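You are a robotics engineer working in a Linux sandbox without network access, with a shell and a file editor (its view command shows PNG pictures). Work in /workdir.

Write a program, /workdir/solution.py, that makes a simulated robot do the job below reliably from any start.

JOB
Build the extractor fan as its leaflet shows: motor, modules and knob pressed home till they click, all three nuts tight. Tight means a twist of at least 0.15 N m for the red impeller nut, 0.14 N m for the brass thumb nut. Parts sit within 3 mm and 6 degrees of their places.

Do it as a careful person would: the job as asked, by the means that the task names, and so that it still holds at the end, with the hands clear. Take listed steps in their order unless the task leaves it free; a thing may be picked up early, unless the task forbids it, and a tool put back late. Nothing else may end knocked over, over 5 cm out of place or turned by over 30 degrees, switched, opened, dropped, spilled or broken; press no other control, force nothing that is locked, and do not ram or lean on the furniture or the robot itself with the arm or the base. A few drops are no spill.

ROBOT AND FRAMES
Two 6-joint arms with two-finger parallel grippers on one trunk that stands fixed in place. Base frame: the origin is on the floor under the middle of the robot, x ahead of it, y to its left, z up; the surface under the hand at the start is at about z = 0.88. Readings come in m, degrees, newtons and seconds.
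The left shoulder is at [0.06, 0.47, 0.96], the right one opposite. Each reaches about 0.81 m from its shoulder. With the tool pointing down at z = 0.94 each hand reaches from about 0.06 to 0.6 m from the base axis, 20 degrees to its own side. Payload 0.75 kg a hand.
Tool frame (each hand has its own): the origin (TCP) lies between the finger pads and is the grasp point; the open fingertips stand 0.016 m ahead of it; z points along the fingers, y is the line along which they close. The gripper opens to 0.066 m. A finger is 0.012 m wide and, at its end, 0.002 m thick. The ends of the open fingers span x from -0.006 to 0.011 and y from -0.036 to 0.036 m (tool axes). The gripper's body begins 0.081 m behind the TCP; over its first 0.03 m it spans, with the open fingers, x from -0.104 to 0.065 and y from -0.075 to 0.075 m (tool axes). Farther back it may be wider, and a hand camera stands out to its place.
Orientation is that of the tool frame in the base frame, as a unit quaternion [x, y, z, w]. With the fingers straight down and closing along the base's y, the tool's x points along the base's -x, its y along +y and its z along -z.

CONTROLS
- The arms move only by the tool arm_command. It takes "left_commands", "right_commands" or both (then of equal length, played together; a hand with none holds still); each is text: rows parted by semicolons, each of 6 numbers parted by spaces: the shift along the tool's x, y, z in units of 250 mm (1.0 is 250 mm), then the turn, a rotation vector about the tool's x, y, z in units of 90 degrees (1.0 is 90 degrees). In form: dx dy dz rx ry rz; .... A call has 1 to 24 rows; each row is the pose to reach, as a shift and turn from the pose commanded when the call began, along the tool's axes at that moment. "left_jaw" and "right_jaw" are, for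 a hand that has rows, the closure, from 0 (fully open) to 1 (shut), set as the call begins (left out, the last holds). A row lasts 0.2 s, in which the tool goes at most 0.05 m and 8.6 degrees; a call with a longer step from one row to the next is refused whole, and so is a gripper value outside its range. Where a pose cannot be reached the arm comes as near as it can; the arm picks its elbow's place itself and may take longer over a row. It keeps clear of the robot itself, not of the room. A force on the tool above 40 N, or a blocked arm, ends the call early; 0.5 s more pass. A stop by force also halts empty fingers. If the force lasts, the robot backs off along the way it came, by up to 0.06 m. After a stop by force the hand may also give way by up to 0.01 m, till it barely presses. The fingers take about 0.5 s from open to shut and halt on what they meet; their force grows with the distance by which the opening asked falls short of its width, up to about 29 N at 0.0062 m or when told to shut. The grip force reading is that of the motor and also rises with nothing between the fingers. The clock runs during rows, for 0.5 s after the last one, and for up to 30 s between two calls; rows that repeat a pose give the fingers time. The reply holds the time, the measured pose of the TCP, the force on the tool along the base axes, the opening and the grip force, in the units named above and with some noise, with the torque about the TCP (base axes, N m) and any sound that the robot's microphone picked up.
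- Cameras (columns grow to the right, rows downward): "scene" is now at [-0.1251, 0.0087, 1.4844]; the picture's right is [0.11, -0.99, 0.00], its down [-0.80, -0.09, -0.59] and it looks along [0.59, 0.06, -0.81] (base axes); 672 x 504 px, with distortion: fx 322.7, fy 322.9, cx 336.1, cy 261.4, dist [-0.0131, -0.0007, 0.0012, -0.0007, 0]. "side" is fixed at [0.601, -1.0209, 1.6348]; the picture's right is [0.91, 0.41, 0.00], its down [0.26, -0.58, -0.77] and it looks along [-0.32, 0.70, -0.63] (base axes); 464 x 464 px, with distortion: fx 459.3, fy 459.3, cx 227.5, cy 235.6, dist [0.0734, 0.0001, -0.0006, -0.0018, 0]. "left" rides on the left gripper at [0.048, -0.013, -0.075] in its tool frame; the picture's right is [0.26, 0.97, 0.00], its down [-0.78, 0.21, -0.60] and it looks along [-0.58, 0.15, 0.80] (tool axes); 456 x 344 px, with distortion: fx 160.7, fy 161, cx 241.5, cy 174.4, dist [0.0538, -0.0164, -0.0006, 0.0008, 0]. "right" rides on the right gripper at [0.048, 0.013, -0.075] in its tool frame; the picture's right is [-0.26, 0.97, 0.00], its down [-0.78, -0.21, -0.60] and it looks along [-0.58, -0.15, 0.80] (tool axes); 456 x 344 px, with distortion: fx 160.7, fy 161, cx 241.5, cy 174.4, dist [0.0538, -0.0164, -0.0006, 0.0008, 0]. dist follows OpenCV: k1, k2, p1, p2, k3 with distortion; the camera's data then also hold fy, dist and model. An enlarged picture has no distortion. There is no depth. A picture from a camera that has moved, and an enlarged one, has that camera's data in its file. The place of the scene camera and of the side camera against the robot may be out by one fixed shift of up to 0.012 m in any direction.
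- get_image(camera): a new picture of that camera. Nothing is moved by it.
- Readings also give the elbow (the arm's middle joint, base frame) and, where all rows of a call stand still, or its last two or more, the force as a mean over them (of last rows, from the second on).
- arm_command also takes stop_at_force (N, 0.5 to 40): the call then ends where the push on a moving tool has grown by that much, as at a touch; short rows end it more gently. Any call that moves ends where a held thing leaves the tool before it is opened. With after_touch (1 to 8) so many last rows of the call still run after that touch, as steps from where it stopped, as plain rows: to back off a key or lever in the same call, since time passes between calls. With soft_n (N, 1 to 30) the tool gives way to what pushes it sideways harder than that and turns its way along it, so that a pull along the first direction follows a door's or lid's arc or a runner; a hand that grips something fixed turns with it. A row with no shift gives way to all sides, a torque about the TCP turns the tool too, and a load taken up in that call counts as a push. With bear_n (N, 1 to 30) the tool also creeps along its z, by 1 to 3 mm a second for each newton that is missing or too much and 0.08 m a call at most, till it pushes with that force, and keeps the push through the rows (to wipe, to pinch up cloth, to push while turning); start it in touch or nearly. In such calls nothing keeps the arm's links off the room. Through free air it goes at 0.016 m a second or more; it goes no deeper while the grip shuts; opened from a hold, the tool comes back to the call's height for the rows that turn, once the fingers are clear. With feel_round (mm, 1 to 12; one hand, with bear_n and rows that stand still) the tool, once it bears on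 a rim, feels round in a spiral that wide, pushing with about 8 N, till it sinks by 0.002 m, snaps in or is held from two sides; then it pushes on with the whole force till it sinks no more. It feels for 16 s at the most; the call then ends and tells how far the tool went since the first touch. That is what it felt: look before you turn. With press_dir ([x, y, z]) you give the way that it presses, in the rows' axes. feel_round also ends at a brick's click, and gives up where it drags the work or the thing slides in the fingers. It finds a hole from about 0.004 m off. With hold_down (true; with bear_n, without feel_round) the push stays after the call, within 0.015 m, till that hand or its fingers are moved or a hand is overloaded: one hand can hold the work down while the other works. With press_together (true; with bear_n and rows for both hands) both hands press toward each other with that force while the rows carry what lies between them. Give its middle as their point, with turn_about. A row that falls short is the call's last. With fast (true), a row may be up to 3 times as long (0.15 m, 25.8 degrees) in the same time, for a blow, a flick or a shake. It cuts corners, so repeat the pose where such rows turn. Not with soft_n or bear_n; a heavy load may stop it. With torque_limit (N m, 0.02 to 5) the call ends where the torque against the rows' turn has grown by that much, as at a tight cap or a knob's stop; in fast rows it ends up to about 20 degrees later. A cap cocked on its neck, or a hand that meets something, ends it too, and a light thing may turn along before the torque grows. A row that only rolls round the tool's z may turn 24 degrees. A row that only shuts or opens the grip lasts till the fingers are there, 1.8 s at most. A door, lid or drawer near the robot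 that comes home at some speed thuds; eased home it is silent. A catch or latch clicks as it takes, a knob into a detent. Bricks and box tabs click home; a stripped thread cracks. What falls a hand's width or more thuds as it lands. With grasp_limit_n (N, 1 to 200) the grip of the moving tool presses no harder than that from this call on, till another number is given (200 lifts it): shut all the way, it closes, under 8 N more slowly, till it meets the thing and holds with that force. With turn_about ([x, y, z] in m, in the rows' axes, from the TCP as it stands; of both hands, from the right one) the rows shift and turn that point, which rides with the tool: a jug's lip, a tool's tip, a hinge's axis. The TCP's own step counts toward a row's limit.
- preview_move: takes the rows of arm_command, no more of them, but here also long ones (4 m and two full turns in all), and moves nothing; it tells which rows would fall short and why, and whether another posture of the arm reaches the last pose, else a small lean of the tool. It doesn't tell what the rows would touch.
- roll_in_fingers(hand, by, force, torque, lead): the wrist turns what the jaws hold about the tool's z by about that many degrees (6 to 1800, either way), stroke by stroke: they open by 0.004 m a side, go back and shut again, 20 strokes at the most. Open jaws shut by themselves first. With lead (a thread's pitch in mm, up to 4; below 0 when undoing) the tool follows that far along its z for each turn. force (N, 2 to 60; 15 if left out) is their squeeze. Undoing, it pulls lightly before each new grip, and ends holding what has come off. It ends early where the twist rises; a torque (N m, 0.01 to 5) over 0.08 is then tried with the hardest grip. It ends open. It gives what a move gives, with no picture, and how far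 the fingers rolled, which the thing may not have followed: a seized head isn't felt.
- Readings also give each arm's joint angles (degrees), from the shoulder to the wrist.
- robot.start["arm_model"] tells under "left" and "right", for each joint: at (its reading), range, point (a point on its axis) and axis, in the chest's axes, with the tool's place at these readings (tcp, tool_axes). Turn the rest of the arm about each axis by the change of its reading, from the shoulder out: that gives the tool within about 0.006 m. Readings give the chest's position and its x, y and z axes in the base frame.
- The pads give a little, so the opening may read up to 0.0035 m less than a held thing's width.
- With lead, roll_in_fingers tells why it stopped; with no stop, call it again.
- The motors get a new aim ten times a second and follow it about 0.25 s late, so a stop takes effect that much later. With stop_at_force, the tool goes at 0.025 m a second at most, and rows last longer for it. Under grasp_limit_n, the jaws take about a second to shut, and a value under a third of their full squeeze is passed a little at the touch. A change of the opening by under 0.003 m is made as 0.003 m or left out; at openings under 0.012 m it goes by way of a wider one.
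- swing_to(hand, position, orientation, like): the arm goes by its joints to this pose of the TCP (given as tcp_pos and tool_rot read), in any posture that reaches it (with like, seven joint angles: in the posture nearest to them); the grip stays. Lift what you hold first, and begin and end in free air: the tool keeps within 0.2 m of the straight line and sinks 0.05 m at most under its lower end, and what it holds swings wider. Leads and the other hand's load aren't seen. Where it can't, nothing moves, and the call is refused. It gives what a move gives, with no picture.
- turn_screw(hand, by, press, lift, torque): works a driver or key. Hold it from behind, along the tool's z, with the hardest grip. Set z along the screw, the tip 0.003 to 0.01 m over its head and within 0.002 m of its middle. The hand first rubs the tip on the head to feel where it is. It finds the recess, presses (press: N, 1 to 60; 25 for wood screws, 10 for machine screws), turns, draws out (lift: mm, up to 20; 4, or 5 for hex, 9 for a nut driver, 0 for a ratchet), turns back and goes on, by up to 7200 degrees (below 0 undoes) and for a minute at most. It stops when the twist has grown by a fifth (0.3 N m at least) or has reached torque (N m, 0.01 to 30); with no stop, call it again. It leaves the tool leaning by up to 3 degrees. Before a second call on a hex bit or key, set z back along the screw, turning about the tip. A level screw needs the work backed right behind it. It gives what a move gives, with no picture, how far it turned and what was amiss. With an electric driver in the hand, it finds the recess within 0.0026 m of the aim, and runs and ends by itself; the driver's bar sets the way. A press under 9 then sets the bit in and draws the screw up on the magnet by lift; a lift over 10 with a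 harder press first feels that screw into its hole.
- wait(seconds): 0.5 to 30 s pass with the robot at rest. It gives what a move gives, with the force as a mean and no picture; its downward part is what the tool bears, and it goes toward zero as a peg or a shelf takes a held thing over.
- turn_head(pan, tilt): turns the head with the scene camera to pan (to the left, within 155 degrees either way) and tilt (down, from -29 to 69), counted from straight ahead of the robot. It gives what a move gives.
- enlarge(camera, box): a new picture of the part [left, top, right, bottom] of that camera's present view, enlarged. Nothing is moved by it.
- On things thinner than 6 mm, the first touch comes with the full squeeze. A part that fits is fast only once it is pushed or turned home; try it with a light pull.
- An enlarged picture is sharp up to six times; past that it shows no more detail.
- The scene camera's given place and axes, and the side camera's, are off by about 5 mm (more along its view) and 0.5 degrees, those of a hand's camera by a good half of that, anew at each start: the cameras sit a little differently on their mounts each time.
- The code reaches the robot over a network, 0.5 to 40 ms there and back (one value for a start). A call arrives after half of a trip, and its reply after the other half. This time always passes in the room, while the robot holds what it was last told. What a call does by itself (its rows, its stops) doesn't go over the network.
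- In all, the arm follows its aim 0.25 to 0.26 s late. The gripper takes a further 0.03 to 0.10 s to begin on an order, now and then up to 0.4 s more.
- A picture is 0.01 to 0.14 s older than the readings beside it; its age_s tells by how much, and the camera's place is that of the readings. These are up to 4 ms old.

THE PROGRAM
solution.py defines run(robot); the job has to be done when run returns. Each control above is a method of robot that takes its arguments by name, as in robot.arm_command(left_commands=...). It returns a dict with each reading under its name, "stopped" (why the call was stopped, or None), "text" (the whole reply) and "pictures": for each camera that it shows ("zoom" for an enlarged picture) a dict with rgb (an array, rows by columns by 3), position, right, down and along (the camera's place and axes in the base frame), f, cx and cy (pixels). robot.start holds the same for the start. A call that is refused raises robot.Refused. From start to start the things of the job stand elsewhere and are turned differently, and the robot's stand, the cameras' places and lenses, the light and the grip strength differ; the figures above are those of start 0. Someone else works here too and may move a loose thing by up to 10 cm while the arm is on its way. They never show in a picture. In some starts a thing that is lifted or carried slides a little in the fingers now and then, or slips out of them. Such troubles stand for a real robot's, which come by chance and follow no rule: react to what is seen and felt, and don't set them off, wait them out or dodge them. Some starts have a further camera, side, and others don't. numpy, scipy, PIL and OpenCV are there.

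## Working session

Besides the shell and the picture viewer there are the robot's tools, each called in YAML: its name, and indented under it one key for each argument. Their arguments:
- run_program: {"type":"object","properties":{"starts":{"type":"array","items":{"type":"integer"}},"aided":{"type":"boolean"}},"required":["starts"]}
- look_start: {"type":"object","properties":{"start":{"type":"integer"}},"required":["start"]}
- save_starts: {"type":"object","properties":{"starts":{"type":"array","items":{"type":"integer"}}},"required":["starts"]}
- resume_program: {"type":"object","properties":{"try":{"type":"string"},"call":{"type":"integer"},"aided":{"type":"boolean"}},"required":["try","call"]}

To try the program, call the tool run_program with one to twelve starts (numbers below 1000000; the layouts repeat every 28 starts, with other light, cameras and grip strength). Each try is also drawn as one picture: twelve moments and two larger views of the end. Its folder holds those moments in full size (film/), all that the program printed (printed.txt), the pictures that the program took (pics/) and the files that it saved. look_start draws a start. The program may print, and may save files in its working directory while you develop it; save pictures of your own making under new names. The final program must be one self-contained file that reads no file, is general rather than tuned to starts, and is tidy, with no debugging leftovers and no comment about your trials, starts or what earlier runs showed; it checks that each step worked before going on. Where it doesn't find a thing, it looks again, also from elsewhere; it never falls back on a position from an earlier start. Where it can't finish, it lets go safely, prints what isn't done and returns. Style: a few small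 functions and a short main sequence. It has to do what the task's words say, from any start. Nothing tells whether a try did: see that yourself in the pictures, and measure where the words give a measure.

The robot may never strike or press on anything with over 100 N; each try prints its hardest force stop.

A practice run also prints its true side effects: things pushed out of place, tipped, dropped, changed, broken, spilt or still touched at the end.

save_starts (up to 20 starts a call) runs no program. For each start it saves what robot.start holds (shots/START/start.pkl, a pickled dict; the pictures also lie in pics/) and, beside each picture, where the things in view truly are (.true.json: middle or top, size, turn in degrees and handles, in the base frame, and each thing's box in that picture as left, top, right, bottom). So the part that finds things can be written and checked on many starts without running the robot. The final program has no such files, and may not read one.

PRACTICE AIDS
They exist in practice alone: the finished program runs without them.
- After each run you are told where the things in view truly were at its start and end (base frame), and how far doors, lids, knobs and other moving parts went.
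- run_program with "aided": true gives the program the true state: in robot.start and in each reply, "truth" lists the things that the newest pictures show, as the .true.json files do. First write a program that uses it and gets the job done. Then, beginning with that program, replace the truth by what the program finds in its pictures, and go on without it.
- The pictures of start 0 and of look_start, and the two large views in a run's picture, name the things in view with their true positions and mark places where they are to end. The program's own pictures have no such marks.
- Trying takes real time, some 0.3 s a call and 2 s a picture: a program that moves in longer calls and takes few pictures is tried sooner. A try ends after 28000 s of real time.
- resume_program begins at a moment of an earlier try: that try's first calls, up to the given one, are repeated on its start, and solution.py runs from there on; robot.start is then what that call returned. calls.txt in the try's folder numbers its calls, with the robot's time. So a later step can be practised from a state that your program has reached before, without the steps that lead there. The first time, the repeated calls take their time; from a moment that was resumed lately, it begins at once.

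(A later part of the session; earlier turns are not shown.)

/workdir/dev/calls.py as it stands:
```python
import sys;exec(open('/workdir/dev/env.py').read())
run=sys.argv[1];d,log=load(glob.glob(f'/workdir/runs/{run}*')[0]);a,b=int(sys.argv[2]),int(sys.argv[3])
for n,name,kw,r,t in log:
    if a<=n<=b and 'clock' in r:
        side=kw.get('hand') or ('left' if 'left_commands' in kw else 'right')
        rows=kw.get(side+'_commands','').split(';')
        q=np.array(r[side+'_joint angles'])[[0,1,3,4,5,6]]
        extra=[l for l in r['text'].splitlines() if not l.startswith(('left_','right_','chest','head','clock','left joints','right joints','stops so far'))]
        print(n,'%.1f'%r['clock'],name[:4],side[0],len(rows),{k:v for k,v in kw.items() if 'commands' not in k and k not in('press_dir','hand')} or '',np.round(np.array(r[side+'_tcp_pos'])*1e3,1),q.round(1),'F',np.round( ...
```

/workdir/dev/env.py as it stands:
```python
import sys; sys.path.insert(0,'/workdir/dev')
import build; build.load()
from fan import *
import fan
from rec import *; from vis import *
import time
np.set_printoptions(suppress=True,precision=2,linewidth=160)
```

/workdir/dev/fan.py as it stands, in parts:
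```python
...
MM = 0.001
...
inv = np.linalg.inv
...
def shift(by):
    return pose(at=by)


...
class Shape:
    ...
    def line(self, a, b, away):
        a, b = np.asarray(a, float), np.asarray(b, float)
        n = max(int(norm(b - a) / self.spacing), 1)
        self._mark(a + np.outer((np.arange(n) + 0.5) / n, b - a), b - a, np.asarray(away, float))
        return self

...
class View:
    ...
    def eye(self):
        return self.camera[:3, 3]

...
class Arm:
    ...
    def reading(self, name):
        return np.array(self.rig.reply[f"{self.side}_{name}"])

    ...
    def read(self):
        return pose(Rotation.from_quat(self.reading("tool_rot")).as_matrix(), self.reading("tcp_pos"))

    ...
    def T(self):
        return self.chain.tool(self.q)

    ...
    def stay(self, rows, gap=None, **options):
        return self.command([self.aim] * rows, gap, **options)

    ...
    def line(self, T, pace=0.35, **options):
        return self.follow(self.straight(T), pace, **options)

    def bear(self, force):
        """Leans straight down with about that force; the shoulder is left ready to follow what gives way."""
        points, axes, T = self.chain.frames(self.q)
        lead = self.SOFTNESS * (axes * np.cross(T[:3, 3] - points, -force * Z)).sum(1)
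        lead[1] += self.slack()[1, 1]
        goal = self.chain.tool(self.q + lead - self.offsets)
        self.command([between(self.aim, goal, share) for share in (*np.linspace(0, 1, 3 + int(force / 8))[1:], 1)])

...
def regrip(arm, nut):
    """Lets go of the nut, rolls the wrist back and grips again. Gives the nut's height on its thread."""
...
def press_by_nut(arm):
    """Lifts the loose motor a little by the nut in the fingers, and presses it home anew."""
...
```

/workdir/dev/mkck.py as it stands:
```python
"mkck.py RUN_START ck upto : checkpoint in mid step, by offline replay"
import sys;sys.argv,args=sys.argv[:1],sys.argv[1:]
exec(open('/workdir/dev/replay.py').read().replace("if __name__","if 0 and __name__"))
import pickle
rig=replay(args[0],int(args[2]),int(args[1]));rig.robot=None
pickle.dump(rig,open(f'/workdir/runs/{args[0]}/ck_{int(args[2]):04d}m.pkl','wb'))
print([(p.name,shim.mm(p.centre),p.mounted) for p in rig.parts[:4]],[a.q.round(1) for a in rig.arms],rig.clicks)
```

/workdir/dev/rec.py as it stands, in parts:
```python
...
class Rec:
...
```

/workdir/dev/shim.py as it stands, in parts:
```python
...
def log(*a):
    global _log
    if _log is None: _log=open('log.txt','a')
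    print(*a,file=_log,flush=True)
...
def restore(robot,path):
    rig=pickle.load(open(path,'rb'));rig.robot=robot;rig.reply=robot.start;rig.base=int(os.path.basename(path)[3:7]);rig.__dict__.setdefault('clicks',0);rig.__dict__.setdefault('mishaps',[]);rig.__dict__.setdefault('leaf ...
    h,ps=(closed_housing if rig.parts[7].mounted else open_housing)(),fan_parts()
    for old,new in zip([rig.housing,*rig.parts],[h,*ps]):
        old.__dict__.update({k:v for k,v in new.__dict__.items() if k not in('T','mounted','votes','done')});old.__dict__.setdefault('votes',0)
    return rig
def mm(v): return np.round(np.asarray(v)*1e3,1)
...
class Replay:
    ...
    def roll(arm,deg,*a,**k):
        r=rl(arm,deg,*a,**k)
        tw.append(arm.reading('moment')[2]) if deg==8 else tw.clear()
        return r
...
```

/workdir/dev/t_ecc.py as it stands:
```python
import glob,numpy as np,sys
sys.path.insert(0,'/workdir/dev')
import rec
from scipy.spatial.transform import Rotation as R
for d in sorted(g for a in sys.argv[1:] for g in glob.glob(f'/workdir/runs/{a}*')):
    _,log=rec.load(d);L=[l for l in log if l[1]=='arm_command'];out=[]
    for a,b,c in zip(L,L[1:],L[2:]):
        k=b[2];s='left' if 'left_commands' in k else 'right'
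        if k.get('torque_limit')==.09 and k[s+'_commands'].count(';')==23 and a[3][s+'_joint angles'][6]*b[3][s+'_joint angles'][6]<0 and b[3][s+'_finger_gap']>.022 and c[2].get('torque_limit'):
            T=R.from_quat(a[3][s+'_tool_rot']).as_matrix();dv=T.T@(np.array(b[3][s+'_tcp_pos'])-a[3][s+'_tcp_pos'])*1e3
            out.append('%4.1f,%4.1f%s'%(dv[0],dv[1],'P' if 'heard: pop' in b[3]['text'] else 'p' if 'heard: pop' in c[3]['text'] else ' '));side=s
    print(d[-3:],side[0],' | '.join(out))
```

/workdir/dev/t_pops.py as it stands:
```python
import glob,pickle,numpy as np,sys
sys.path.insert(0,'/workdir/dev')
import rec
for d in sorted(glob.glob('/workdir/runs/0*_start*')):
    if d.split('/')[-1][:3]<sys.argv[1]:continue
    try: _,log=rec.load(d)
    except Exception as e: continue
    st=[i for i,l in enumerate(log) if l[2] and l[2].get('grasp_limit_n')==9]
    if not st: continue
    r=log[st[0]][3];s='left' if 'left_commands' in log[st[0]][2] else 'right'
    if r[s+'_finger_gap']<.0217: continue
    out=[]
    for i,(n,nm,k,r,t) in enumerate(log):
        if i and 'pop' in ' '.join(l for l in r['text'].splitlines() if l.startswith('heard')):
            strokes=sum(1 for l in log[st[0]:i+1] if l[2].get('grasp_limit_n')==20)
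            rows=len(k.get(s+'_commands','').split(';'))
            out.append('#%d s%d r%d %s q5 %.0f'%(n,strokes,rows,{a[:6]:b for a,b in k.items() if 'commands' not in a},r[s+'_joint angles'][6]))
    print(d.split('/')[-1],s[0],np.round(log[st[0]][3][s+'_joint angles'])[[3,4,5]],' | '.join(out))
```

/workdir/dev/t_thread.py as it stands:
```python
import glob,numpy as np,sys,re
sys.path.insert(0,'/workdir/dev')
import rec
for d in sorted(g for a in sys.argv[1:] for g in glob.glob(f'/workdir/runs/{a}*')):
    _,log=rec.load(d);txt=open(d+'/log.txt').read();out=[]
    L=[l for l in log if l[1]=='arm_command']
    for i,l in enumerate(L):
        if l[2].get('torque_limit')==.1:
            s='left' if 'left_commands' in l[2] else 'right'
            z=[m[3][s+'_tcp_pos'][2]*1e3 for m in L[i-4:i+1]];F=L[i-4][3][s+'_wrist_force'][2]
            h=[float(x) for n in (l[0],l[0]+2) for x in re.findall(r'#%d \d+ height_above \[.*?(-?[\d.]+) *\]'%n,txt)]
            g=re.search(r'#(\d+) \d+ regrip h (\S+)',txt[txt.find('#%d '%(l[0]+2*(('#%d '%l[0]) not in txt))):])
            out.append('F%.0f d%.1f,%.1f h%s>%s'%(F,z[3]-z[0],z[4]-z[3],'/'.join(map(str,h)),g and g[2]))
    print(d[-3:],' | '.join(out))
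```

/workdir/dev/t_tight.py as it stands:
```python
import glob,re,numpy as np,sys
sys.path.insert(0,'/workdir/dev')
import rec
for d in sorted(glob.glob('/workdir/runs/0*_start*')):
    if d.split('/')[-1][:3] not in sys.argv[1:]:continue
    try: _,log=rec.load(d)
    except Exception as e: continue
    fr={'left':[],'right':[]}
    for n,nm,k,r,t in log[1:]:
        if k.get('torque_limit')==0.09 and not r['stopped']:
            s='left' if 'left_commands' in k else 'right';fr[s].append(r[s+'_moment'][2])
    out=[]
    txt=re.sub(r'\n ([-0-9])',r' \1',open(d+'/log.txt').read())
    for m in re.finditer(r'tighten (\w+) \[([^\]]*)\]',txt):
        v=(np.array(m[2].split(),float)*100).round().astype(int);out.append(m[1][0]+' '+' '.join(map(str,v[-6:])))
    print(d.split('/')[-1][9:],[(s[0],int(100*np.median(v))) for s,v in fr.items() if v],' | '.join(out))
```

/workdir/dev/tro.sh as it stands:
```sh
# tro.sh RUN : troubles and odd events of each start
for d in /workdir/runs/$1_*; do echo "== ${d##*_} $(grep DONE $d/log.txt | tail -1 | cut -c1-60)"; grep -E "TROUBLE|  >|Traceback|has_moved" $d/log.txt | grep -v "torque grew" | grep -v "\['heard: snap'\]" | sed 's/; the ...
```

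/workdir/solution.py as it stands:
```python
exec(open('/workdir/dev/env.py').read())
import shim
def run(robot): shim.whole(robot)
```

run_program:
  starts: [143,144,163,147,169,170,174,176]

```text
start 143: the program ran to its end; ended at 1476 s after 1093 calls; force stops 0; side effects: none; picture: runs/064_start143/film.png
truly, at the start (base frame, m): fan housing middle [0.382, -0.03, 0.934], turned -90.0 degrees; grey duct ring middle [0.371, -0.202, 0.913], turned 113.0 degrees; black impeller middle [0.434, -0.334, 0.903], turned -90.0 degrees; fan cover middle [0.418, 0.337, 0.919], turned 150.0 degrees; fan motor middle [0.291, -0.397, 0.911], turned 64.0 degrees; red impeller nut middle [0.398, -0.41, 0.897], turned -148.0 degrees; blue timer module middle [0.437, 0.105, 0.931], turned -90.0 degrees; green humidity module middle [0.478, 0.108, 0.898], turned 63.0 degrees; yellow capacitor middle [0.29, 0.151, 0.899], turned 36.0 degrees; brass thumb nut middle [0.365, -0.333, 0.895], turned 166.0 degrees; brass thumb nut middle [0.523, -0.284, 0.886], turned -136.0 degrees; blue timer knob middle [0.263, -0.259, 0.887], turned 51.0 degrees; fan parts board middle [0.382, -0.04, 0.884], turned -90.0 degrees; tooth mug middle [0.544, 0.115, 0.928], turned 0.0 degrees; toothbrush middle [0.521, -0.085, 0.888], turned -92.0 degrees; toothbrush middle [0.554, -0.075, 0.888], turned -88.0 degrees
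truly, at the end (base frame, m): fan housing middle [0.331, -0.102, 0.934], turned -92.0 degrees; grey duct ring middle [0.331, -0.074, 0.917], turned -173.0 degrees; black impeller middle [0.332, -0.073, 0.931], turned -82.0 degrees; fan cover middle [0.331, -0.102, 0.948], turned -92.0 degrees; fan motor middle [0.332, -0.075, 0.924], turned 173.0 degrees; red impeller nut middle [0.332, -0.075, 0.953], turned -120.0 degrees; blue timer module middle [0.327, -0.162, 0.936], turned 88.0 degrees; green humidity module middle [0.37, -0.15, 0.915], turned -91.0 degrees; yellow capacitor middle [0.287, -0.159, 0.914], turned -107.0 degrees; brass thumb nut middle [0.379, -0.178, 0.974], turned -150.0 degrees; brass thumb nut middle [0.284, -0.025, 0.974], turned -138.0 degrees; blue timer knob middle [0.327, -0.162, 0.977], turned 91.0 degrees; fan leaflet middle [0.384, -0.655, 1.013], turned -90.0 degrees
truly, parts that move: ultraviolet steriliser start button slides from 0 (shut) to 3 (open) mm: -0 at the start, -0 to -0 on the way, -0 at the end; ultrasonic cleaner start button slides from 0 (shut) to 3 (open) mm: -0 at the start, -0 to -0 on the way, -0 at the end; counter top left drawer slides from 0 (shut) to 391 (open) mm: 0 at the start, 0 to 0 on the way, 0 at the end; sensor soap dispenser power button slides from 0 (shut) to 3 (open) mm: -0 at the start, -0 to -0 on the way, -0 at the end
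The fan is built.

start 144: the program ran to its end; ended at 1427 s after 1035 calls; force stops 0; side effects: none; picture: runs/064_start144/film.png
truly, at the start (base frame, m): fan housing middle [0.455, -0.057, 0.934], turned 13.0 degrees; grey duct ring middle [0.527, -0.255, 0.913], turned -90.0 degrees; black impeller middle [0.534, -0.384, 0.903], turned -90.0 degrees; fan cover middle [0.482, 0.19, 0.922], turned -90.0 degrees; fan motor middle [0.42, -0.225, 0.92], turned -90.0 degrees; red impeller nut middle [0.411, -0.454, 0.897], turned -27.0 degrees; blue timer module middle [0.537, 0.055, 0.931], turned -90.0 degrees; green humidity module middle [0.579, 0.109, 0.898], turned 53.0 degrees; yellow capacitor middle [0.584, 0.201, 0.899], turned 141.0 degrees; brass thumb nut middle [0.361, -0.391, 0.886], turned -23.0 degrees; brass thumb nut middle [0.365, -0.176, 0.892], turned 76.0 degrees; blue timer knob middle [0.498, -0.452, 0.896], turned 151.0 degrees; fan parts board middle [0.482, -0.09, 0.884], turned -90.0 degrees; washing machine programme dial middle [0.434, 0.605, 0.762], turned to -0.0 degrees (shut 0.0, open 240.0); toothbrush middle [0.621, -0.135, 0.888], turned -92.0 degrees; face cloth middle [0.604, 0.468, 0.853], its own corners [[0.515, 0.355, 0.853], [0.711, 0.377, 0.854], [0.69, 0.574, 0.853], [0.494, 0.552, 0.853]], 100% lying open
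truly, at the end (base frame, m): fan housing middle [0.456, -0.247, 0.934], turned 70.0 degrees; grey duct ring middle [0.447, -0.272, 0.917], turned -5.0 degrees; black impeller middle [0.445, -0.271, 0.931], turned -8.0 degrees; fan cover middle [0.456, -0.247, 0.948], turned 70.0 degrees; fan motor middle [0.446, -0.271, 0.924], turned -24.0 degrees; red impeller nut middle [0.446, -0.271, 0.953], turned -11.0 degrees; blue timer module middle [0.478, -0.191, 0.935], turned -111.0 degrees; green humidity module middle [0.435, -0.188, 0.915], turned 69.0 degrees; yellow capacitor middle [0.517, -0.207, 0.914], turned -128.0 degrees; brass thumb nut middle [0.476, -0.334, 0.974], turned -3.0 degrees; brass thumb nut middle [0.435, -0.159, 0.974], turned 112.0 degrees; blue timer knob middle [0.478, -0.191, 0.976], turned 11.0 degrees
truly, parts that move: washing machine programme dial turns from 0 (shut) to 240 (open) degrees: -0 at the start, -0 to -0 on the way, -0 at the end; ultraviolet steriliser start button slides from 0 (shut) to 3 (open) mm: -0 at the start, -0 to -0 on the way, -0 at the end; ultrasonic cleaner start button slides from 0 (shut) to 3 (open) mm: -0 at the start, -0 to -0 on the way, -0 at the end; sensor soap dispenser power button slides from 0 (shut) to 3 (open) mm: -0 at the start, -0 to -0 on the way, -0 at the end; washing machine start button slides from 0 (shut) to 3 (open) mm: -0 at the start, -0 to -0 on the way, -0 at the end; counter top left drawer slides from 0 (shut) to 391 (open) mm: 0 at the start, 0 to 0 on the way, 0 at the end
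The fan is built.

start 163: the program ran to its end; ended at 1276 s after 941 calls; force stops 0; side effects: none; picture: runs/064_start163/film.png
truly, at the start (base frame, m): fan housing middle [0.382, -0.13, 0.934], turned -90.0 degrees; grey duct ring middle [0.427, -0.305, 0.913], turned -90.0 degrees; black impeller middle [0.429, -0.458, 0.903], turned 113.0 degrees; fan cover middle [0.425, 0.187, 0.922], turned 150.0 degrees; fan motor middle [0.326, -0.279, 0.911], turned 140.0 degrees; blue timer module middle [0.437, 0.005, 0.931], turned -90.0 degrees; green humidity module middle [0.478, -0.185, 0.898], turned 6.0 degrees; yellow capacitor middle [0.281, 0.032, 0.899], turned 71.0 degrees; brass thumb nut middle [0.264, -0.169, 0.892], turned -117.0 degrees; brass thumb nut middle [0.346, -0.445, 0.895], turned 72.0 degrees; blue timer knob middle [0.263, -0.417, 0.887], turned 48.0 degrees; fan parts board middle [0.382, -0.14, 0.884], turned -90.0 degrees; tooth mug middle [0.544, 0.015, 0.928], turned 0.0 degrees; toothbrush middle [0.521, -0.185, 0.888], turned -92.0 degrees; toothbrush middle [0.554, -0.175, 0.888], turned -88.0 degrees; sensor soap dispenser power button middle [0.659, 0.165, 1.054], slid to -0.0 (shut 0.0, open 0.003)
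truly, at the end (base frame, m): fan housing middle [0.388, -0.121, 0.934], turned -90.0 degrees; grey duct ring middle [0.388, -0.094, 0.917], turned -28.0 degrees; black impeller middle [0.389, -0.095, 0.931], turned 107.0 degrees; fan cover middle [0.388, -0.121, 0.948], turned -90.0 degrees; fan motor middle [0.388, -0.094, 0.924], turned 170.0 degrees; red impeller nut middle [0.388, -0.094, 0.953], turned -93.0 degrees; blue timer module middle [0.385, -0.181, 0.935], turned -91.0 degrees; green humidity module middle [0.427, -0.168, 0.915], turned 89.0 degrees; yellow capacitor middle [0.344, -0.179, 0.914], turned 180.0 degrees; brass thumb nut middle [0.338, -0.046, 0.974], turned 91.0 degrees; brass thumb nut middle [0.437, -0.196, 0.974], turned 49.0 degrees; blue timer knob middle [0.386, -0.181, 0.977], turned 93.0 degrees; fan parts board middle [0.383, -0.139, 0.884], turned -90.0 degrees
truly, parts that move: sensor soap dispenser power button slides from 0 (shut) to 3 (open) mm: -0 at the start, -0 to -0 on the way, -0 at the end; ultraviolet steriliser start button slides from 0 (shut) to 3 (open) mm: -0 at the start, -0 to -0 on the way, -0 at the end; electric toothbrush button slides from 0 (shut) to 3 (open) mm: -0 at the start, -0 to -0 on the way, -0 at the end; ultrasonic cleaner start button slides from 0 (shut) to 3 (open) mm: -0 at the start, -0 to -0 on the way, -0 at the end; washing machine start button slides from 0 (shut) to 3 (open) mm: -0 at the start, -0 to -0 on the way, -0 at the end; counter top left drawer slides from 0 (shut) to 391 (open) mm: 0 at the start, 0 to 0 on the way, 0 at the end
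The fan is built.

start 147: the program ran to its end; ended at 1243 s after 927 calls; force stops 0; side effects: none; picture: runs/064_start147/film.png
truly, at the start (base frame, m): fan housing middle [0.348, 0.015, 0.934], turned -10.0 degrees; grey duct ring middle [0.377, -0.155, 0.913], turned -90.0 degrees; black impeller middle [0.384, -0.284, 0.903], turned -90.0 degrees; fan cover middle [0.361, 0.293, 0.922], turned 99.0 degrees; fan motor middle [0.228, 0.203, 0.911], turned 176.0 degrees; red impeller nut middle [0.288, -0.156, 0.897], turned 167.0 degrees; blue timer module middle [0.387, 0.155, 0.931], turned -90.0 degrees; green humidity module middle [0.25, 0.266, 0.898], turned 128.0 degrees; yellow capacitor middle [0.49, 0.1, 0.89], turned -168.0 degrees; brass thumb nut middle [0.302, -0.253, 0.895], turned -18.0 degrees; brass thumb nut middle [0.214, -0.312, 0.891], turned 110.0 degrees; blue timer knob middle [0.472, -0.165, 0.887], turned -34.0 degrees; fan parts board middle [0.332, 0.01, 0.884], turned -90.0 degrees; tooth mug middle [0.494, 0.165, 0.928], turned 0.0 degrees; toothbrush middle [0.471, -0.035, 0.888], turned -92.0 degrees; toothbrush middle [0.504, -0.025, 0.888], turned -88.0 degrees
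truly, at the end (base frame, m): fan housing middle [0.324, -0.121, 0.934], turned -31.0 degrees; grey duct ring middle [0.301, -0.108, 0.917], turned -1.0 degrees; black impeller middle [0.302, -0.107, 0.931], turned -115.0 degrees; fan cover middle [0.324, -0.122, 0.948], turned -31.0 degrees; fan motor middle [0.301, -0.108, 0.924], turned 149.0 degrees; red impeller nut middle [0.301, -0.108, 0.953], turned -49.0 degrees; blue timer module middle [0.374, -0.154, 0.935], turned -30.0 degrees; green humidity module middle [0.385, -0.111, 0.915], turned 150.0 degrees; yellow capacitor middle [0.352, -0.188, 0.914], turned 98.0 degrees; brass thumb nut middle [0.414, -0.116, 0.974], turned -26.0 degrees; brass thumb nut middle [0.234, -0.126, 0.974], turned 167.0 degrees; blue timer knob middle [0.374, -0.154, 0.976], turned -94.0 degrees; fan leaflet middle [0.316, -0.632, 1.013], turned -91.0 degrees; spectacles middle [0.479, -0.345, 0.901], turned -90.0 degrees; ultrasonic cleaner start button middle [0.536, -0.39, 0.927], slid to -0.0 (shut 0.0, open 0.003)
truly, parts that move: ultraviolet steriliser start button slides from 0 (shut) to 3 (open) mm: -0 at the start, -0 to -0 on the way, -0 at the end; ultrasonic cleaner start button slides from 0 (shut) to 3 (open) mm: -0 at the start, -0 to -0 on the way, -0 at the end; counter top left drawer slides from 0 (shut) to 391 (open) mm: 0 at the start, 0 to 0 on the way, 0 at the end; sensor soap dispenser power button slides from 0 (shut) to 3 (open) mm: -0 at the start, -0 to -0 on the way, -0 at the end
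The fan is built.

start 169: the program ran to its end; ended at 1426 s after 1066 calls; force stops 0; side effects: none; picture: runs/064_start169/film.png
truly, at the start (base frame, m): fan housing middle [0.332, -0.18, 0.934], turned -90.0 degrees; grey duct ring middle [0.377, -0.355, 0.913], turned -90.0 degrees; black impeller middle [0.384, -0.484, 0.903], turned -90.0 degrees; fan cover middle [0.37, 0.177, 0.922], turned 58.0 degrees; fan motor middle [0.266, -0.443, 0.911], turned 88.0 degrees; red impeller nut middle [0.215, -0.378, 0.893], turned 164.0 degrees; blue timer module middle [0.387, -0.045, 0.931], turned -90.0 degrees; green humidity module middle [0.438, -0.098, 0.898], turned -161.0 degrees; yellow capacitor middle [0.423, -0.202, 0.899], turned -13.0 degrees; brass thumb nut middle [0.315, -0.469, 0.895], turned 93.0 degrees; brass thumb nut middle [0.412, -0.558, 0.895], turned 132.0 degrees; blue timer knob middle [0.265, -0.384, 0.896], turned 40.0 degrees; fan parts board middle [0.332, -0.19, 0.884], turned -90.0 degrees; toothbrush middle [0.471, -0.235, 0.888], turned -92.0 degrees; face cloth middle [0.454, 0.368, 0.853], its own corners [[0.365, 0.255, 0.853], [0.561, 0.277, 0.854], [0.54, 0.474, 0.853], [0.344, 0.452, 0.853]], 100% lying open; toothbrush middle [0.504, -0.225, 0.888], turned -88.0 degrees
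truly, at the end (base frame, m): fan housing middle [0.335, -0.176, 0.934], turned -92.0 degrees; grey duct ring middle [0.336, -0.15, 0.917], turned -30.0 degrees; black impeller middle [0.336, -0.148, 0.931], turned -55.0 degrees; fan cover middle [0.335, -0.175, 0.948], turned -92.0 degrees; fan motor middle [0.336, -0.149, 0.924], turned -172.0 degrees; red impeller nut middle [0.336, -0.149, 0.953], turned 110.0 degrees; blue timer module middle [0.33, -0.236, 0.936], turned -92.0 degrees; green humidity module middle [0.373, -0.225, 0.915], turned -92.0 degrees; yellow capacitor middle [0.29, -0.232, 0.914], turned -47.0 degrees; brass thumb nut middle [0.288, -0.099, 0.974], turned 151.0 degrees; brass thumb nut middle [0.382, -0.253, 0.974], turned 156.0 degrees; blue timer knob middle [0.33, -0.236, 0.977], turned 62.0 degrees; fan parts board middle [0.332, -0.189, 0.884], turned -90.0 degrees; face cloth middle [0.454, 0.368, 0.853], its own corners [[0.365, 0.255, 0.853], [0.561, 0.277, 0.854], [0.54, 0.474, 0.853], [0.344, 0.452, 0.853]], 100% lying open; washing machine programme dial middle [0.284, 0.505, 0.762], turned to -0.0 degrees (shut 0.0, open 240.0); dental retainer middle [0.489, -0.4, 0.885], turned 0.0 degrees
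truly, parts that move: ultraviolet steriliser start button slides from 0 (shut) to 3 (open) mm: -0 at the start, -0 to -0 on the way, -0 at the end; washing machine programme dial turns from 0 (shut) to 240 (open) degrees: -0 at the start, -0 to -0 on the way, -0 at the end; ultrasonic cleaner start button slides from 0 (shut) to 3 (open) mm: -0 at the start, -0 to -0 on the way, -0 at the end; counter top left drawer slides from 0 (shut) to 391 (open) mm: 0 at the start, 0 to 0 on the way, 0 at the end; sensor soap dispenser power button slides from 0 (shut) to 3 (open) mm: -0 at the start, -0 to -0 on the way, -0 at the end; washing machine start button slides from 0 (shut) to 3 (open) mm: -0 at the start, -0 to -0 on the way, -0 at the end; electric toothbrush button slides from 0 (shut) to 3 (open) mm: -0 at the start, -0 to -0 on the way, -0 at the end
The fan is built.

start 170: the program ran to its end; ended at 1285 s after 962 calls; force stops 0; side effects: none; picture: runs/064_start170/film.png
truly, at the start (base frame, m): fan housing middle [0.421, 0.045, 0.934], turned -13.0 degrees; grey duct ring middle [0.477, -0.155, 0.913], turned -90.0 degrees; black impeller middle [0.451, -0.276, 0.903], turned 85.0 degrees; fan cover middle [0.483, 0.349, 0.921], turned 12.0 degrees; fan motor middle [0.352, -0.101, 0.911], turned -1.0 degrees; red impeller nut middle [0.362, -0.219, 0.897], turned 86.0 degrees; blue timer module middle [0.487, 0.155, 0.931], turned -90.0 degrees; green humidity module middle [0.518, -0.07, 0.898], turned -38.0 degrees; yellow capacitor middle [0.336, 0.318, 0.899], turned 84.0 degrees; brass thumb nut middle [0.33, -0.336, 0.895], turned -83.0 degrees; blue timer knob middle [0.369, -0.284, 0.896], turned -3.0 degrees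; fan parts board middle [0.432, 0.01, 0.884], turned -90.0 degrees; tooth mug middle [0.594, 0.165, 0.928], turned 0.0 degrees; toothbrush middle [0.571, -0.035, 0.888], turned -92.0 degrees; toothbrush middle [0.604, -0.025, 0.888], turned -88.0 degrees; dental retainer middle [0.595, -0.197, 0.885], turned 2.0 degrees
truly, at the end (base frame, m): fan housing middle [0.412, -0.126, 0.934], turned -72.0 degrees; grey duct ring middle [0.404, -0.1, 0.917], turned -87.0 degrees; black impeller middle [0.404, -0.101, 0.931], turned 94.0 degrees; fan cover middle [0.411, -0.127, 0.948], turned -72.0 degrees; fan motor middle [0.403, -0.1, 0.924], turned 68.0 degrees; red impeller nut middle [0.403, -0.1, 0.953], turned -159.0 degrees; blue timer module middle [0.427, -0.184, 0.935], turned -73.0 degrees; yellow capacitor middle [0.388, -0.194, 0.914], turned 76.0 degrees; brass thumb nut middle [0.482, -0.182, 0.974], turned -25.0 degrees; brass thumb nut middle [0.341, -0.069, 0.974], turned 16.0 degrees; blue timer knob middle [0.427, -0.184, 0.976], turned -14.0 degrees; fan leaflet middle [0.422, -0.61, 1.013], turned -91.0 degrees
truly, parts that move: ultraviolet steriliser start button slides from 0 (shut) to 3 (open) mm: -0 at the start, -0 to -0 on the way, -0 at the end; counter top left drawer slides from 0 (shut) to 391 (open) mm: 0 at the start, 0 to 0 on the way, 0 at the end; ultrasonic cleaner start button slides from 0 (shut) to 3 (open) mm: -0 at the start, -0 to -0 on the way, -0 at the end; sensor soap dispenser power button slides from 0 (shut) to 3 (open) mm: -0 at the start, -0 to -0 on the way, -0 at the end
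The fan is built.

start 174: the program ran to its end; ended at 1393 s after 1044 calls; force stops 3, the hardest at 40 N; side effects: none; picture: runs/064_start174/film.png
truly, at the start (base frame, m): fan housing middle [0.432, -0.03, 0.934], turned -90.0 degrees; grey duct ring middle [0.477, -0.205, 0.913], turned -90.0 degrees; black impeller middle [0.484, -0.334, 0.903], turned -90.0 degrees; fan cover middle [0.444, 0.297, 0.922], turned -110.0 degrees; fan motor middle [0.318, -0.177, 0.911], turned 131.0 degrees; red impeller nut middle [0.373, -0.255, 0.897], turned 24.0 degrees; blue timer module middle [0.487, 0.105, 0.931], turned -90.0 degrees; green humidity module middle [0.438, 0.129, 0.898], turned 57.0 degrees; yellow capacitor middle [0.532, 0.068, 0.899], turned 11.0 degrees; brass thumb nut middle [0.393, -0.325, 0.895], turned 99.0 degrees; brass thumb nut middle [0.328, -0.087, 0.895], turned 162.0 degrees; blue timer knob middle [0.312, -0.313, 0.887], turned -21.0 degrees; fan parts board middle [0.432, -0.04, 0.884], turned -90.0 degrees; toothbrush middle [0.571, -0.085, 0.888], turned -92.0 degrees; dental retainer middle [0.589, -0.25, 0.885], turned 0.0 degrees; tooth mug middle [0.594, 0.115, 0.928], turned 0.0 degrees
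truly, at the end (base frame, m): fan housing middle [0.434, -0.159, 0.934], turned -89.0 degrees; grey duct ring middle [0.434, -0.133, 0.917], turned -26.0 degrees; black impeller middle [0.433, -0.132, 0.931], turned -15.0 degrees; fan cover middle [0.434, -0.158, 0.948], turned -90.0 degrees; fan motor middle [0.434, -0.132, 0.924], turned -94.0 degrees; red impeller nut middle [0.434, -0.132, 0.953], turned -36.0 degrees; blue timer module middle [0.433, -0.219, 0.935], turned 91.0 degrees; green humidity module middle [0.475, -0.205, 0.915], turned -89.0 degrees; yellow capacitor middle [0.393, -0.218, 0.914], turned 135.0 degrees; brass thumb nut middle [0.383, -0.085, 0.974], turned 101.0 degrees; brass thumb nut middle [0.486, -0.233, 0.974], turned 140.0 degrees; blue timer knob middle [0.433, -0.219, 0.976], turned -17.0 degrees; fan leaflet middle [0.417, -0.67, 1.013], turned -90.0 degrees
truly, parts that move: ultraviolet steriliser start button slides from 0 (shut) to 3 (open) mm: -0 at the start, -0 to -0 on the way, -0 at the end; ultrasonic cleaner start button slides from 0 (shut) to 3 (open) mm: -0 at the start, -0 to -0 on the way, -0 at the end; counter top left drawer slides from 0 (shut) to 391 (open) mm: 0 at the start, 0 to 0 on the way, 0 at the end; washing machine start button slides from 0 (shut) to 3 (open) mm: -0 at the start, -0 to -0 on the way, -0 at the end; electric toothbrush button slides from 0 (shut) to 3 (open) mm: -0 at the start, -0 to -0 on the way, -0 at the end; sensor soap dispenser power button slides from 0 (shut) to 3 (open) mm: -0 at the start, -0 to -0 on the way, -0 at the end
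The fan is built.

start 176: the program ran to its end; ended at 1597 s after 1193 calls; force stops 0; side effects: none; picture: runs/064_start176/film.png
truly, at the start (base frame, m): fan housing middle [0.49, -0.017, 0.934], turned 13.0 degrees; grey duct ring middle [0.527, -0.205, 0.913], turned -90.0 degrees; black impeller middle [0.534, -0.334, 0.903], turned -90.0 degrees; fan cover middle [0.519, 0.307, 0.922], turned -100.0 degrees; fan motor middle [0.619, -0.273, 0.902], turned 88.0 degrees; red impeller nut middle [0.384, -0.135, 0.897], turned 120.0 degrees; blue timer module middle [0.537, 0.105, 0.931], turned -90.0 degrees; green humidity module middle [0.366, 0.236, 0.896], turned -61.0 degrees; yellow capacitor middle [0.6, 0.184, 0.896], turned 35.0 degrees; brass thumb nut middle [0.387, -0.296, 0.895], turned -105.0 degrees; brass thumb nut middle [0.365, -0.252, 0.892], turned -21.0 degrees; blue timer knob middle [0.392, -0.411, 0.896], turned 104.0 degrees; fan parts board middle [0.482, -0.04, 0.884], turned -90.0 degrees; tooth mug middle [0.644, 0.115, 0.928], turned 0.0 degrees; toothbrush middle [0.621, -0.085, 0.888], turned -92.0 degrees; toothbrush middle [0.654, -0.075, 0.888], turned -88.0 degrees
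truly, at the end (base frame, m): fan housing middle [0.458, -0.185, 0.934], turned -86.0 degrees; grey duct ring middle [0.456, -0.158, 0.917], turned -114.0 degrees; black impeller middle [0.457, -0.157, 0.931], turned -120.0 degrees; fan cover middle [0.459, -0.184, 0.948], turned -86.0 degrees; fan motor middle [0.456, -0.158, 0.924], turned -63.0 degrees; red impeller nut middle [0.456, -0.158, 0.953], turned 62.0 degrees; blue timer module middle [0.46, -0.245, 0.935], turned 94.0 degrees; green humidity module middle [0.501, -0.229, 0.915], turned -85.0 degrees; yellow capacitor middle [0.42, -0.246, 0.914], turned 58.0 degrees; brass thumb nut middle [0.513, -0.256, 0.974], turned -95.0 degrees; brass thumb nut middle [0.403, -0.114, 0.974], turned -133.0 degrees; blue timer knob middle [0.46, -0.245, 0.977], turned -131.0 degrees
truly, parts that move: ultraviolet steriliser start button slides from 0 (shut) to 3 (open) mm: -0 at the start, -0 to -0 on the way, -0 at the end; ultrasonic cleaner start button slides from 0 (shut) to 3 (open) mm: -0 at the start, -0 to -0 on the way, -0 at the end; counter top left drawer slides from 0 (shut) to 391 (open) mm: 0 at the start, 0 to 0 on the way, 0 at the end; sensor soap dispenser power button slides from 0 (shut) to 3 (open) mm: -0 at the start, -0 to -0 on the way, -0 at the end; electric toothbrush button slides from 0 (shut) to 3 (open) mm: -0 at the start, -0 to -0 on the way, -0 at the end; washing machine start button slides from 0 (shut) to 3 (open) mm: -0 at the start, -0 to -0 on the way, -0 at the end
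The fan is built.
```

```bash
cd /workdir && cp data/solution_060.py solution.py && bash dev/tro.sh 064 | head -60; python dev/t_pops.py 064; python dev/t_tight.py 064 | cut -c1-220; python dev/t_ecc.py 064; python dev/t_thread.py 064
```

```text
== start143 #1092 1473 build_on DONE knob real 2759 cpu 168
#84 98 has_moved duct ring
#425   > ['heard: pop']
== start144 #1034 1422 build_on DONE knob real 2727 cpu 187
#256   > ['heard: pop']
#407 516 TROUBLE look_at the humidity module lies the other way round 0.52
#413 522 has_moved capacitor
== start147 #926 1240 build_on DONE knob real 2505 cpu 145
#275   > ['heard: pop']
== start163 #940 1273 build_on DONE knob real 2410 cpu 159
#112 107 has_moved red nut
== start169 #1065 1424 build_on DONE knob real 3063 cpu 191
#125   > ['stopped in row 9 (right hand): the held thing left the tool
#125 112 TROUBLE travel the right arm was stopped on its way 0.64
#136 116 has_moved brass nut
#685   > ['stopped in row 6 (right hand): the held thing left the tool
#685 886 TROUBLE travel the right arm was stopped on its way 0.82
== start170 #961 1282 build_on DONE knob real 2600 cpu 142
== start174 #1043 1390 build_on DONE knob real 2714 cpu 182
#161   > ['stopped in row 5 (right hand): the force on the tool passed its limit at 40 N (the readings are from after the']
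#162   > ['stopped in row 5 (right hand): the force on the tool passed its limit at 40 N (the readings are from after the']
#163   > ['stopped in row 5 (right hand): the force on the tool passed its limit at 40 N (the readings are from after the']
#259 287 TROUBLE look_at the red nut is not where it was 0.16
#264 292 has_moved red nut
== start176 #1192 1594 build_on DONE knob real 3062 cpu 181
#336   > ['heard: pop']
064_start143 r [68.  5. 83.] #425 s0 r14 {'torque': 0.09} q5 150
064_start144 r [62. -3. 89.] #256 s0 r16 {'torque': 0.1} q5 112
064_start147 l [54. -3. 91.] #275 s0 r14 {'torque': 0.09} q5 -148
064_start163 r [67.  7. 88.] 
064_start169 r [90.  2. 78.] 
064_start170 l [51. -1. 90.] 
064_start174 r [59.  0. 89.] 
064_start176 r [58. -3. 89.] #336 s0 r14 {'torque': 0.09} q5 148
143 [('r', 7)] T 31 45 | T 39 40 13 31 | T 23 17 15 41 46
144 [('r', 6)] T 38 31 19 41 | T 39 36 20 37 | T 26 35 9 25
147 [('l', 5), ('r', 3)] T 29 41 33 | T 13 12 33 43 | T 38 29 10 23
163 [('r', 6)] T 28 10 9 33 30 | T 12 19 24 29 22 30 | T 10 9 26 24 26
169 [('r', 7)] T 31 38 26 | F 24 28 18 21 4 10 | T 11 30 32 19 24 | T 20 22 27 34 35
170 [('l', 4), ('r', 6)] T 26 10 16 29 34 | T 15 36 33 20 24 | T 2 25 23 27
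174 [('r', 5)] T 19 47 | T 21 20 20 23 25 30 | F 19 26 12 26 6 2 | T 19 29 15 22 32 27
176 [('r', 4)] T 19 4 29 38 39 | F 22 32 4 18 5 2 | T 25 29 10 24 | F 23 25 14 22 15 4 | T 18 36 45
143 r  0.3,-0.1  |  1.0, 0.3  |  0.7, 0.2p |  0.4, 0.1  | -0.3,-0.1  | -0.3,-0.3  | -0.7, 0.1 
144 r  0.3, 0.2  |  0.5,-0.4  |  0.3, 0.1  |  1.0,-0.1  |  0.1,-0.4  |  0.9,-0.2  |  0.7, 0.2 
147 l  0.3,-0.1  |  1.2,-0.1p | -0.8,-0.3  |  0.5, 0.0  | -0.1,-0.2  |  0.5, 0.1  |  0.2,-0.5 
163 r  0.3,-0.1  |  0.4,-0.2  | -0.9,-0.3  |  0.5, 0.3  |  1.4, 0.1  | -0.2,-0.5  | -0.5,-0.6 
169 r  0.1,-0.2  |  0.3,-0.2  |  0.8,-0.1  |  0.1, 0.0  |  0.3,-0.1  |  0.2, 0.1  | -0.1,-0.2 
170 l -0.1,-0.4  |  0.4,-0.1  | -0.3,-0.3  |  0.4,-0.1  | -0.5,-0.0  | -1.0, 0.2  | -0.8,-0.1 
174 r  0.1, 0.0  |  0.3,-0.2  | -1.1,-0.3  |  0.4,-0.2  |  0.8, 0.2  |  0.7,-0.5  |  0.5,-0.2 
176 r  1.4,-0.3p | -0.4,-0.5  | -0.9,-0.3  | -1.1,-0.3  |  1.3, 0.0  |  0.7,-0.1  |  0.0,-0.4 
143 F3 d-0.3,-0.6 h6.9/7.4>None | F8 d-0.2,-2.6 h4.0/6.9>None | F4 d-0.2,-0.8 h6.2/6.5>None
144 F1 d0.3,-1.7 h5.7/6.7>None | F7 d0.2,-0.5 h6.6/6.0>None | F4 d-3.1,-0.4 h5.7/6.0>None
147 F8 d0.1,-0.6 h6.9/7.0>None | F7 d-0.2,-0.4 h6.1/6.0>None | F14 d-0.5,-6.0 h0.8/6.1>None
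163 F9 d0.0,-11.9 h-4.0/6.7>None | F8 d-0.1,-1.0 h5.5/5.4>None | F0 d-2.2,-3.7 h2.6/6.1>None
169 F9 d0.0,-0.6 h6.8/6.8>None | F18 d-2.3,-0.1 h8.6/12.7>None | F17 d0.0,-0.6 h6.1/6.0>None | F15 d0.0,-1.1 h5.0/6.4>None
170 F7 d-0.2,-0.4 h6.0/6.6>None | F6 d-0.2,-2.2 h4.6/6.4>None | F8 d-0.2,-0.6 h5.9/5.9>None
174 F13 d0.0,-1.1 h5.9/6.9>None | F6 d0.0,-0.4 h6.5/6.1>None | F4 d-1.1,-2.2 h5.2/6.5>None
176 F12 d0.0,-1.5 h5.9/7.0>None | F5 d-0.1,-0.5 h6.0/5.9>None | F8 d0.1,-1.0 h8.0/6.4>None
```

```bash
cd /workdir && for a in "143 420 428" "147 270 278" "176 331 339" "144 251 260" "174 156 166"; do set -- $a; echo == $a; grep -E "regrip x|look_at_nut" runs/064_start$1/log.txt | awk -v a=$3 '{n=substr($1,2)+0; if(n<=a+8 && n>a-16) print}' | cut -c1-100; python dev/calls.py 064_start$1 $2 $3 | grep -v "get_\|enla" | sed "s/arm_ //; s/'grasp_limit_n'/G/; s/, '[a-z]*_jaw': 1.0//; s/'torque_limit'/TL/; s/  */ /g; s/'[a-z]*_jaw': 0.[0-9]*/open/" | cut -c1-160 | tail -9; done
```

```text
== 143 420 428
#418 500 look_at_nut q5 31 at [340.1 -63.9] tx [-0.91 -0.42] h 4.9 0.68
#421 502 look_at_nut q5 -150 at [338.6 -64.7] tx [0.9  0.43] h 5.1 0.64
#422 505 regrip x 0.4 h 5.1 sc 0.64 gap 22.7 clicks 1 
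#432 522 look_at_nut q5 31 at [340.3 -63.9] tx [-0.91 -0.42] h 3.8 0.68
#435 524 look_at_nut q5 -150 at [338.6 -64.7] tx [0.91 0.42] h 3.7 0.68
422 504.7 r 6 {G: 200} [337.4 -59.5 971.9] [ 53.9 28.1 66.8 5. 84.4 -148.8] F [ 0. 1. -1.] M [ 0.25 -0.08 -0.05] g22.7 
423 505.8 r 3 [337.5 -59.4 971.7] [ 53.9 28.1 66.9 5. 84.3 -148.8] F [6. 6. 9.] M [-0.37 0.3 0.04] g22.7 
424 512.0 r 24 {TL: 0.09} [338.2 -59.3 971.3] [53.9 28.3 66.6 5. 84.5 39.8] F [-2. 1. 6.] M [-0.25 0.05 0.13] g22.7 
425 515.3 r 14 {TL: 0.09} [338. -59.4 970.8] [ 53.9 28.3 66.7 5.1 84.4 150.5] F [1. 0. 5.] M [-0.14 -0.14 0.11] g22.7 ['heard: pop']
426 516.2 r 2 [337.9 -59.4 970.8] [ 53.9 28.3 66.7 5.1 84.4 150.6] F [-7. -9. -0.] M [ 0.25 -0.38 -0.05] g22.7 
427 517.8 r 3 {open} [337.7 -59.6 970.8] [ 53.9 28.3 66.7 5.2 84.5 150.6] F [-6. -9. -5.] M [ 0.2 -0.27 -0.05] g33.5 ['heard: snap']
428 518.9 r 3 [339.2 -60.2 973.6] [ 53.9 28. 66.7 4.7 84.4 150.7] F [11. 14. 0.] M [-0.22 0.31 0.02] g33.5 
== 147 270 278
#268 295 look_at_nut q5 30 at [322.4  15.6] tx [0.01 1.  ] h 6.0 0.68
#271 297 look_at_nut q5 -150 at [322.9  16.2] tx [-0.01 -1.  ] h 6.1 0.66
#272 300 regrip x 0.6 h 6.1 sc 0.66 gap 22.9 clicks 1 
#281 315 look_at_nut q5 31 at [322.8  15.4] tx [0.01 1.  ] h 5.0 0.70
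#284 318 look_at_nut q5 -150 at [323.5  16.2] tx [-0. -1.] h 4.7 0.65
272 299.6 l 6 {G: 200} [325.5 22.5 968.8] [ 60.5 36.4 53.2 -3.1 92. 151.7] F [-7. 13. 0.] M [-0.34 -0.24 -0.09] g22.9 
273 300.7 l 3 [325.6 22.5 968.7] [ 60.5 36.3 53.3 -3.1 92. 151.7] F [ 5. -8. 10.] M [0.36 0.44 0.02] g22.9 
274 306.5 l 24 {TL: 0.09} [325.7 21.3 968.3] [ 60.5 36.5 53. -3.1 91.9 -37. ] F [-7. 11. 0.] M [-0.45 -0.19 0.05] g22.9 
275 309.8 l 14 {TL: 0.09} [325.8 22. 967.8] [ 60.5 36.5 53.2 -3.2 91.9 -147.5] F [ 7. -12. 11.] M [-0.11 0.16 0.04] g22.9 ['heard: pop']
276 310.7 l 2 [325.7 22.1 967.8] [ 60.5 36.5 53.2 -3.2 91.8 -147.5] F [ 12. -20. 13.] M [ 0.25 0.26 -0.01] g22.9 
277 312.0 l 3 {open} [325.4 22.7 966.9] [ 60.5 36.5 53.4 -3.2 91.8 -147.5] F [ 8. -13. 6.] M [0.2 0.16 0.02] g33.8 ['heard: snap']
278 313.1 l 3 [325.2 22.2 970.8] [ 60.5 36.1 53.4 -3.1 91.8 -147.5] F [ 1. 0. -8.] M [-0.13 -0.22 -0.03] g33.8 
== 176 331 339
#326 381 look_at_nut q5 -150 at [ 473.4 -166.9] tx [0.99 0.11] h 6.9 0.70
#333 390 regrip x 1.1 h 6.9 sc 0.70 gap 22.9 clicks 1 
#344 408 look_at_nut q5 31 at [ 474.2 -166.8] tx [-1.   -0.09] h 5.8 0.65
#347 410 look_at_nut q5 -150 at [ 473.8 -166.6] tx [0.99 0.11] h 5.6 0.66
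331 386.6 r 3 [ 476.9 -170.1 969.6] [ 36.8 33.4 58.2 -2.8 88.8 -151. ] F [-18. -12. -6.] M [ 0.2 -0.31 0.01] g33.5 
332 387.7 r 3 [ 476.4 -171.5 971.5] [ 36.7 33.3 58.1 -2.7 89.2 -151.1] F [17. 12. 1.] M [ 0.22 -0.23 0.03] g33.5 
333 389.6 r 6 {G: 200} [ 476.2 -171.8 971.6] [ 36.7 33.3 58.1 -2.7 89.3 -151.1] F [8. 6. 0.] M [ 0.25 -0.45 0.03] g22.9 
334 390.8 r 3 [ 476.4 -171.8 971.6] [ 36.7 33.3 58. -2.7 89.4 -151.1] F [-16. -12. -0.] M [ 0.38 -0.34 0.01] g22.9 
335 396.9 r 24 {TL: 0.09} [ 477.8 -171.3 970.8] [36.5 33.8 57.3 -2.5 89.7 37.7] F [-4. -2. 4.] M [ 0.06 -0.15 0.07] g22.9 
336 400.3 r 14 {TL: 0.09} [ 477.5 -172. 970.2] [ 36.5 33.5 58. -2.5 89.2 148.2] F [ 6. 5. 11.] M [0.23 0.05 0.02] g22.9 ['heard: pop']
337 401.2 r 2 [ 477.4 -171.9 970.2] [ 36.5 33.5 58. -2.5 89.2 148.5] F [12. 8. 9.] M [0.05 0.15 0.01] g22.9 
338 402.5 r 3 {open} [ 476.7 -173.1 968.2] [ 36.5 33.5 58.4 -2.6 89.1 148.5] F [10. 7. 5.] M [-0.14 0.37 -0.04] g33.8 ['heard: snap']
339 403.7 r 3 [ 477.5 -171.5 974.9] [ 36.6 32.6 58.6 -2.6 88.4 148.6] F [13. 9. -0.] M [-0.09 0.1 0.01] g33.8 
== 144 251 260
#265 293 look_at_nut q5 31 at [ 480.8 -186.9] tx [-1.   -0.06] h 7.1 0.63
#268 296 look_at_nut q5 -150 at [ 479.6 -187.2] tx [1.   0.07] h 7.5 0.61
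251 276.9 r 4 [ 478.5 -196.5 979. ] [34.3 31.6 59.6 -2.9 91.1 -7. ] F [18. 13. 4.] M [-0.24 0.2 -0.05] g22.6 
252 279.1 r 8 [ 478.4 -196.7 972.2] [34.3 31.1 61.7 -2.9 88.9 -7.3] F [10. 6. 1.] M [ 0.09 -0.1 0.06] g22.6 
253 280.1 r 2 {G: 9} [ 478.3 -196.7 972.2] [34.3 31.1 61.7 -2.9 88.9 -7.3] F [9. 7. 0.] M [ 0.1 -0.18 0.02] g23.0 
254 281.2 r 3 [ 478.4 -196.7 972.5] [34.4 31.2 61.6 -3. 89. -7.3] F [-16. -11. 0.] M [ 0.3 -0.24 0. ] g23.0 
255 282.4 r 3 [ 478.4 -196.7 972.5] [34.4 31.2 61.6 -3. 89. -7.3] F [-16. -11. 0.] M [ 0.28 -0.2 0.03] g23.0 
256 286.9 r 16 {TL: 0.1} [ 478.8 -198.2 970.8] [ 34.3 31.1 61.9 -3.2 88.8 111.9] F [13. 9. 16.] M [-0.15 0.36 0.05] g23.0 ['heard: pop']
259 288.7 r 3 {open} [ 478.6 -198.7 970.1] [ 34.3 31.1 62.1 -3.4 88.7 112.5] F [2. 1. 6.] M [0.04 0.22 0.01] g33.9 ['heard: snap']
260 289.6 r 2 [ 476.9 -197.5 971.8] [ 34.3 31.1 61.7 -2.8 89.3 112.5] F [-17. -11. -5.] M [ 0.12 -0.34 0. ] g33.9 
== 174 156 166
158 163.8 r 4 [427.8 -11.2 920.3] [ 52.7 45.6 46.4 -4.4 78.7 -153.1] F [ 4. 7. 20.] M [-0.26 0.65 -0.01] g42.6 
159 165.3 r 5 [427.6 -11.5 920.2] [ 52.7 45.8 46. -4.4 79.2 -153.1] F [-12. -15. 20.] M [0.25 0.1 0.01] g42.6 
160 166.9 r 5 [427.6 -11.6 920. ] [ 52.7 45.8 46. -4.4 79.2 -153.1] F [ 4. 6. 31.] M [-0.16 0.28 0.03] g42.6 
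161 168.3 r 5 [427.7 -11.4 920.1] [ 52.7 45.8 46.1 -4.3 79.1 -153. ] F [4. 6. 4.] M [-0.39 0.21 -0.09] g42.7 ['stopped in row 5 (right hand): the force on the t
162 169.8 r 6 [427.8 -11.4 920. ] [ 52.7 45.7 46.3 -4.3 78.8 -152.9] F [4. 6. 5.] M [-0.42 0.22 -0.05] g42.7 ['stopped in row 5 (right hand): the force on the t
163 171.1 r 6 [427.7 -11.4 919.9] [ 52.7 45.5 46.7 -4.3 78.5 -152.9] F [4. 6. 5.] M [-0.44 0.31 -0.03] g42.7 ['stopped in row 5 (right hand): the force on the t
164 172.1 r 2 [427.4 -11.9 920.5] [ 52.7 45.5 46.6 -4.4 78.8 -152.9] F [ -9. -12. -6.] M [ 0.31 -0.14 0.02] g42.7 
165 173.4 r 3 {open} [428.6 -11.6 923.3] [ 52.7 45.3 46.5 -4.5 78.8 -152.8] F [ 4. 3. -0.] M [-0.21 0.1 0.02] g49.5 
166 175.1 r 6 [421.6 -16.7 964.5] [ 52.9 41.9 44.8 -4.5 82.9 -153. ] F [ 0. -0. -8.] M [ 0.28 -0.16 -0.01] g50.7 
```

```bash
cd /workdir; python dev/mkck.py 064_start143 $(ls runs/064_start143/ck_* | sed 's/.*ck_0*//; s/\..*//' | awk '$1<400' | tail -1) 422
cat > solution.py <<'E'
exec(open('/workdir/dev/env.py').read())
import shim
from shim import log,mm,off
def run(robot):
    robot=Rec(robot);rig=shim.restore(robot,'/workdir/runs/064_start143/ck_0422m.pkl');arm=rig.arms[1];nut=rig.parts[3]
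    V=dict(A=(2,200,8),B=(8,200,8),C=(2,12,8),D=(-1,200,8),E=(2,200,22))
    for k in range(10):
        for name,(b,g,step) in V.items():
            h=fan.regrip(arm,nut)
            for _ in range(3):
                if rig.clicks<1: fan.press_by_nut(arm);h=fan.regrip(arm,nut)
            if g<200: arm.stay(2,0,grasp_limit_n=g)
            x=(inv(arm.T)@nut.T)[0,3];c=rig.clicks;p=arm.T[:3,3]
            arm.bear(b)
            ok=fan.roll(arm,300,step,shift(X*(x-.7*MM)) if step==8 else np.eye(4),torque_limit=.09)
            log(name,'POP' if rig.clicks<c else '-',c,ok,'x %.1f h %.1f'%(x*1e3,h*1e3),mm(arm.T[:3,3]-p),arm.reading('wrist_force').round())
            arm.line(arm.T)
            if h<5*MM:
                arm.stay(3,nut.grips[0].ajar);arm.stay(6,0,grasp_limit_n=200)
                if rig.clicks>=1: fan.roll(arm,-300)
                arm.line(arm.T)
E
```

```text
[('duct ring', array([339.3, -64.7, 916.8]), True), ('motor', array([339.3, -64.7, 924. ]), True), ('impeller', array([339.4, -63.5, 931. ]), True), ('red nut', array([339.4, -64.3, 957.5]), True)] [array([-39.7, -43.5, 103. ,  -0.2, 111.8,   0.7]), array([  55.4,   28. ,   67.2,    0.2,   84.8, -150.5])] 1
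```

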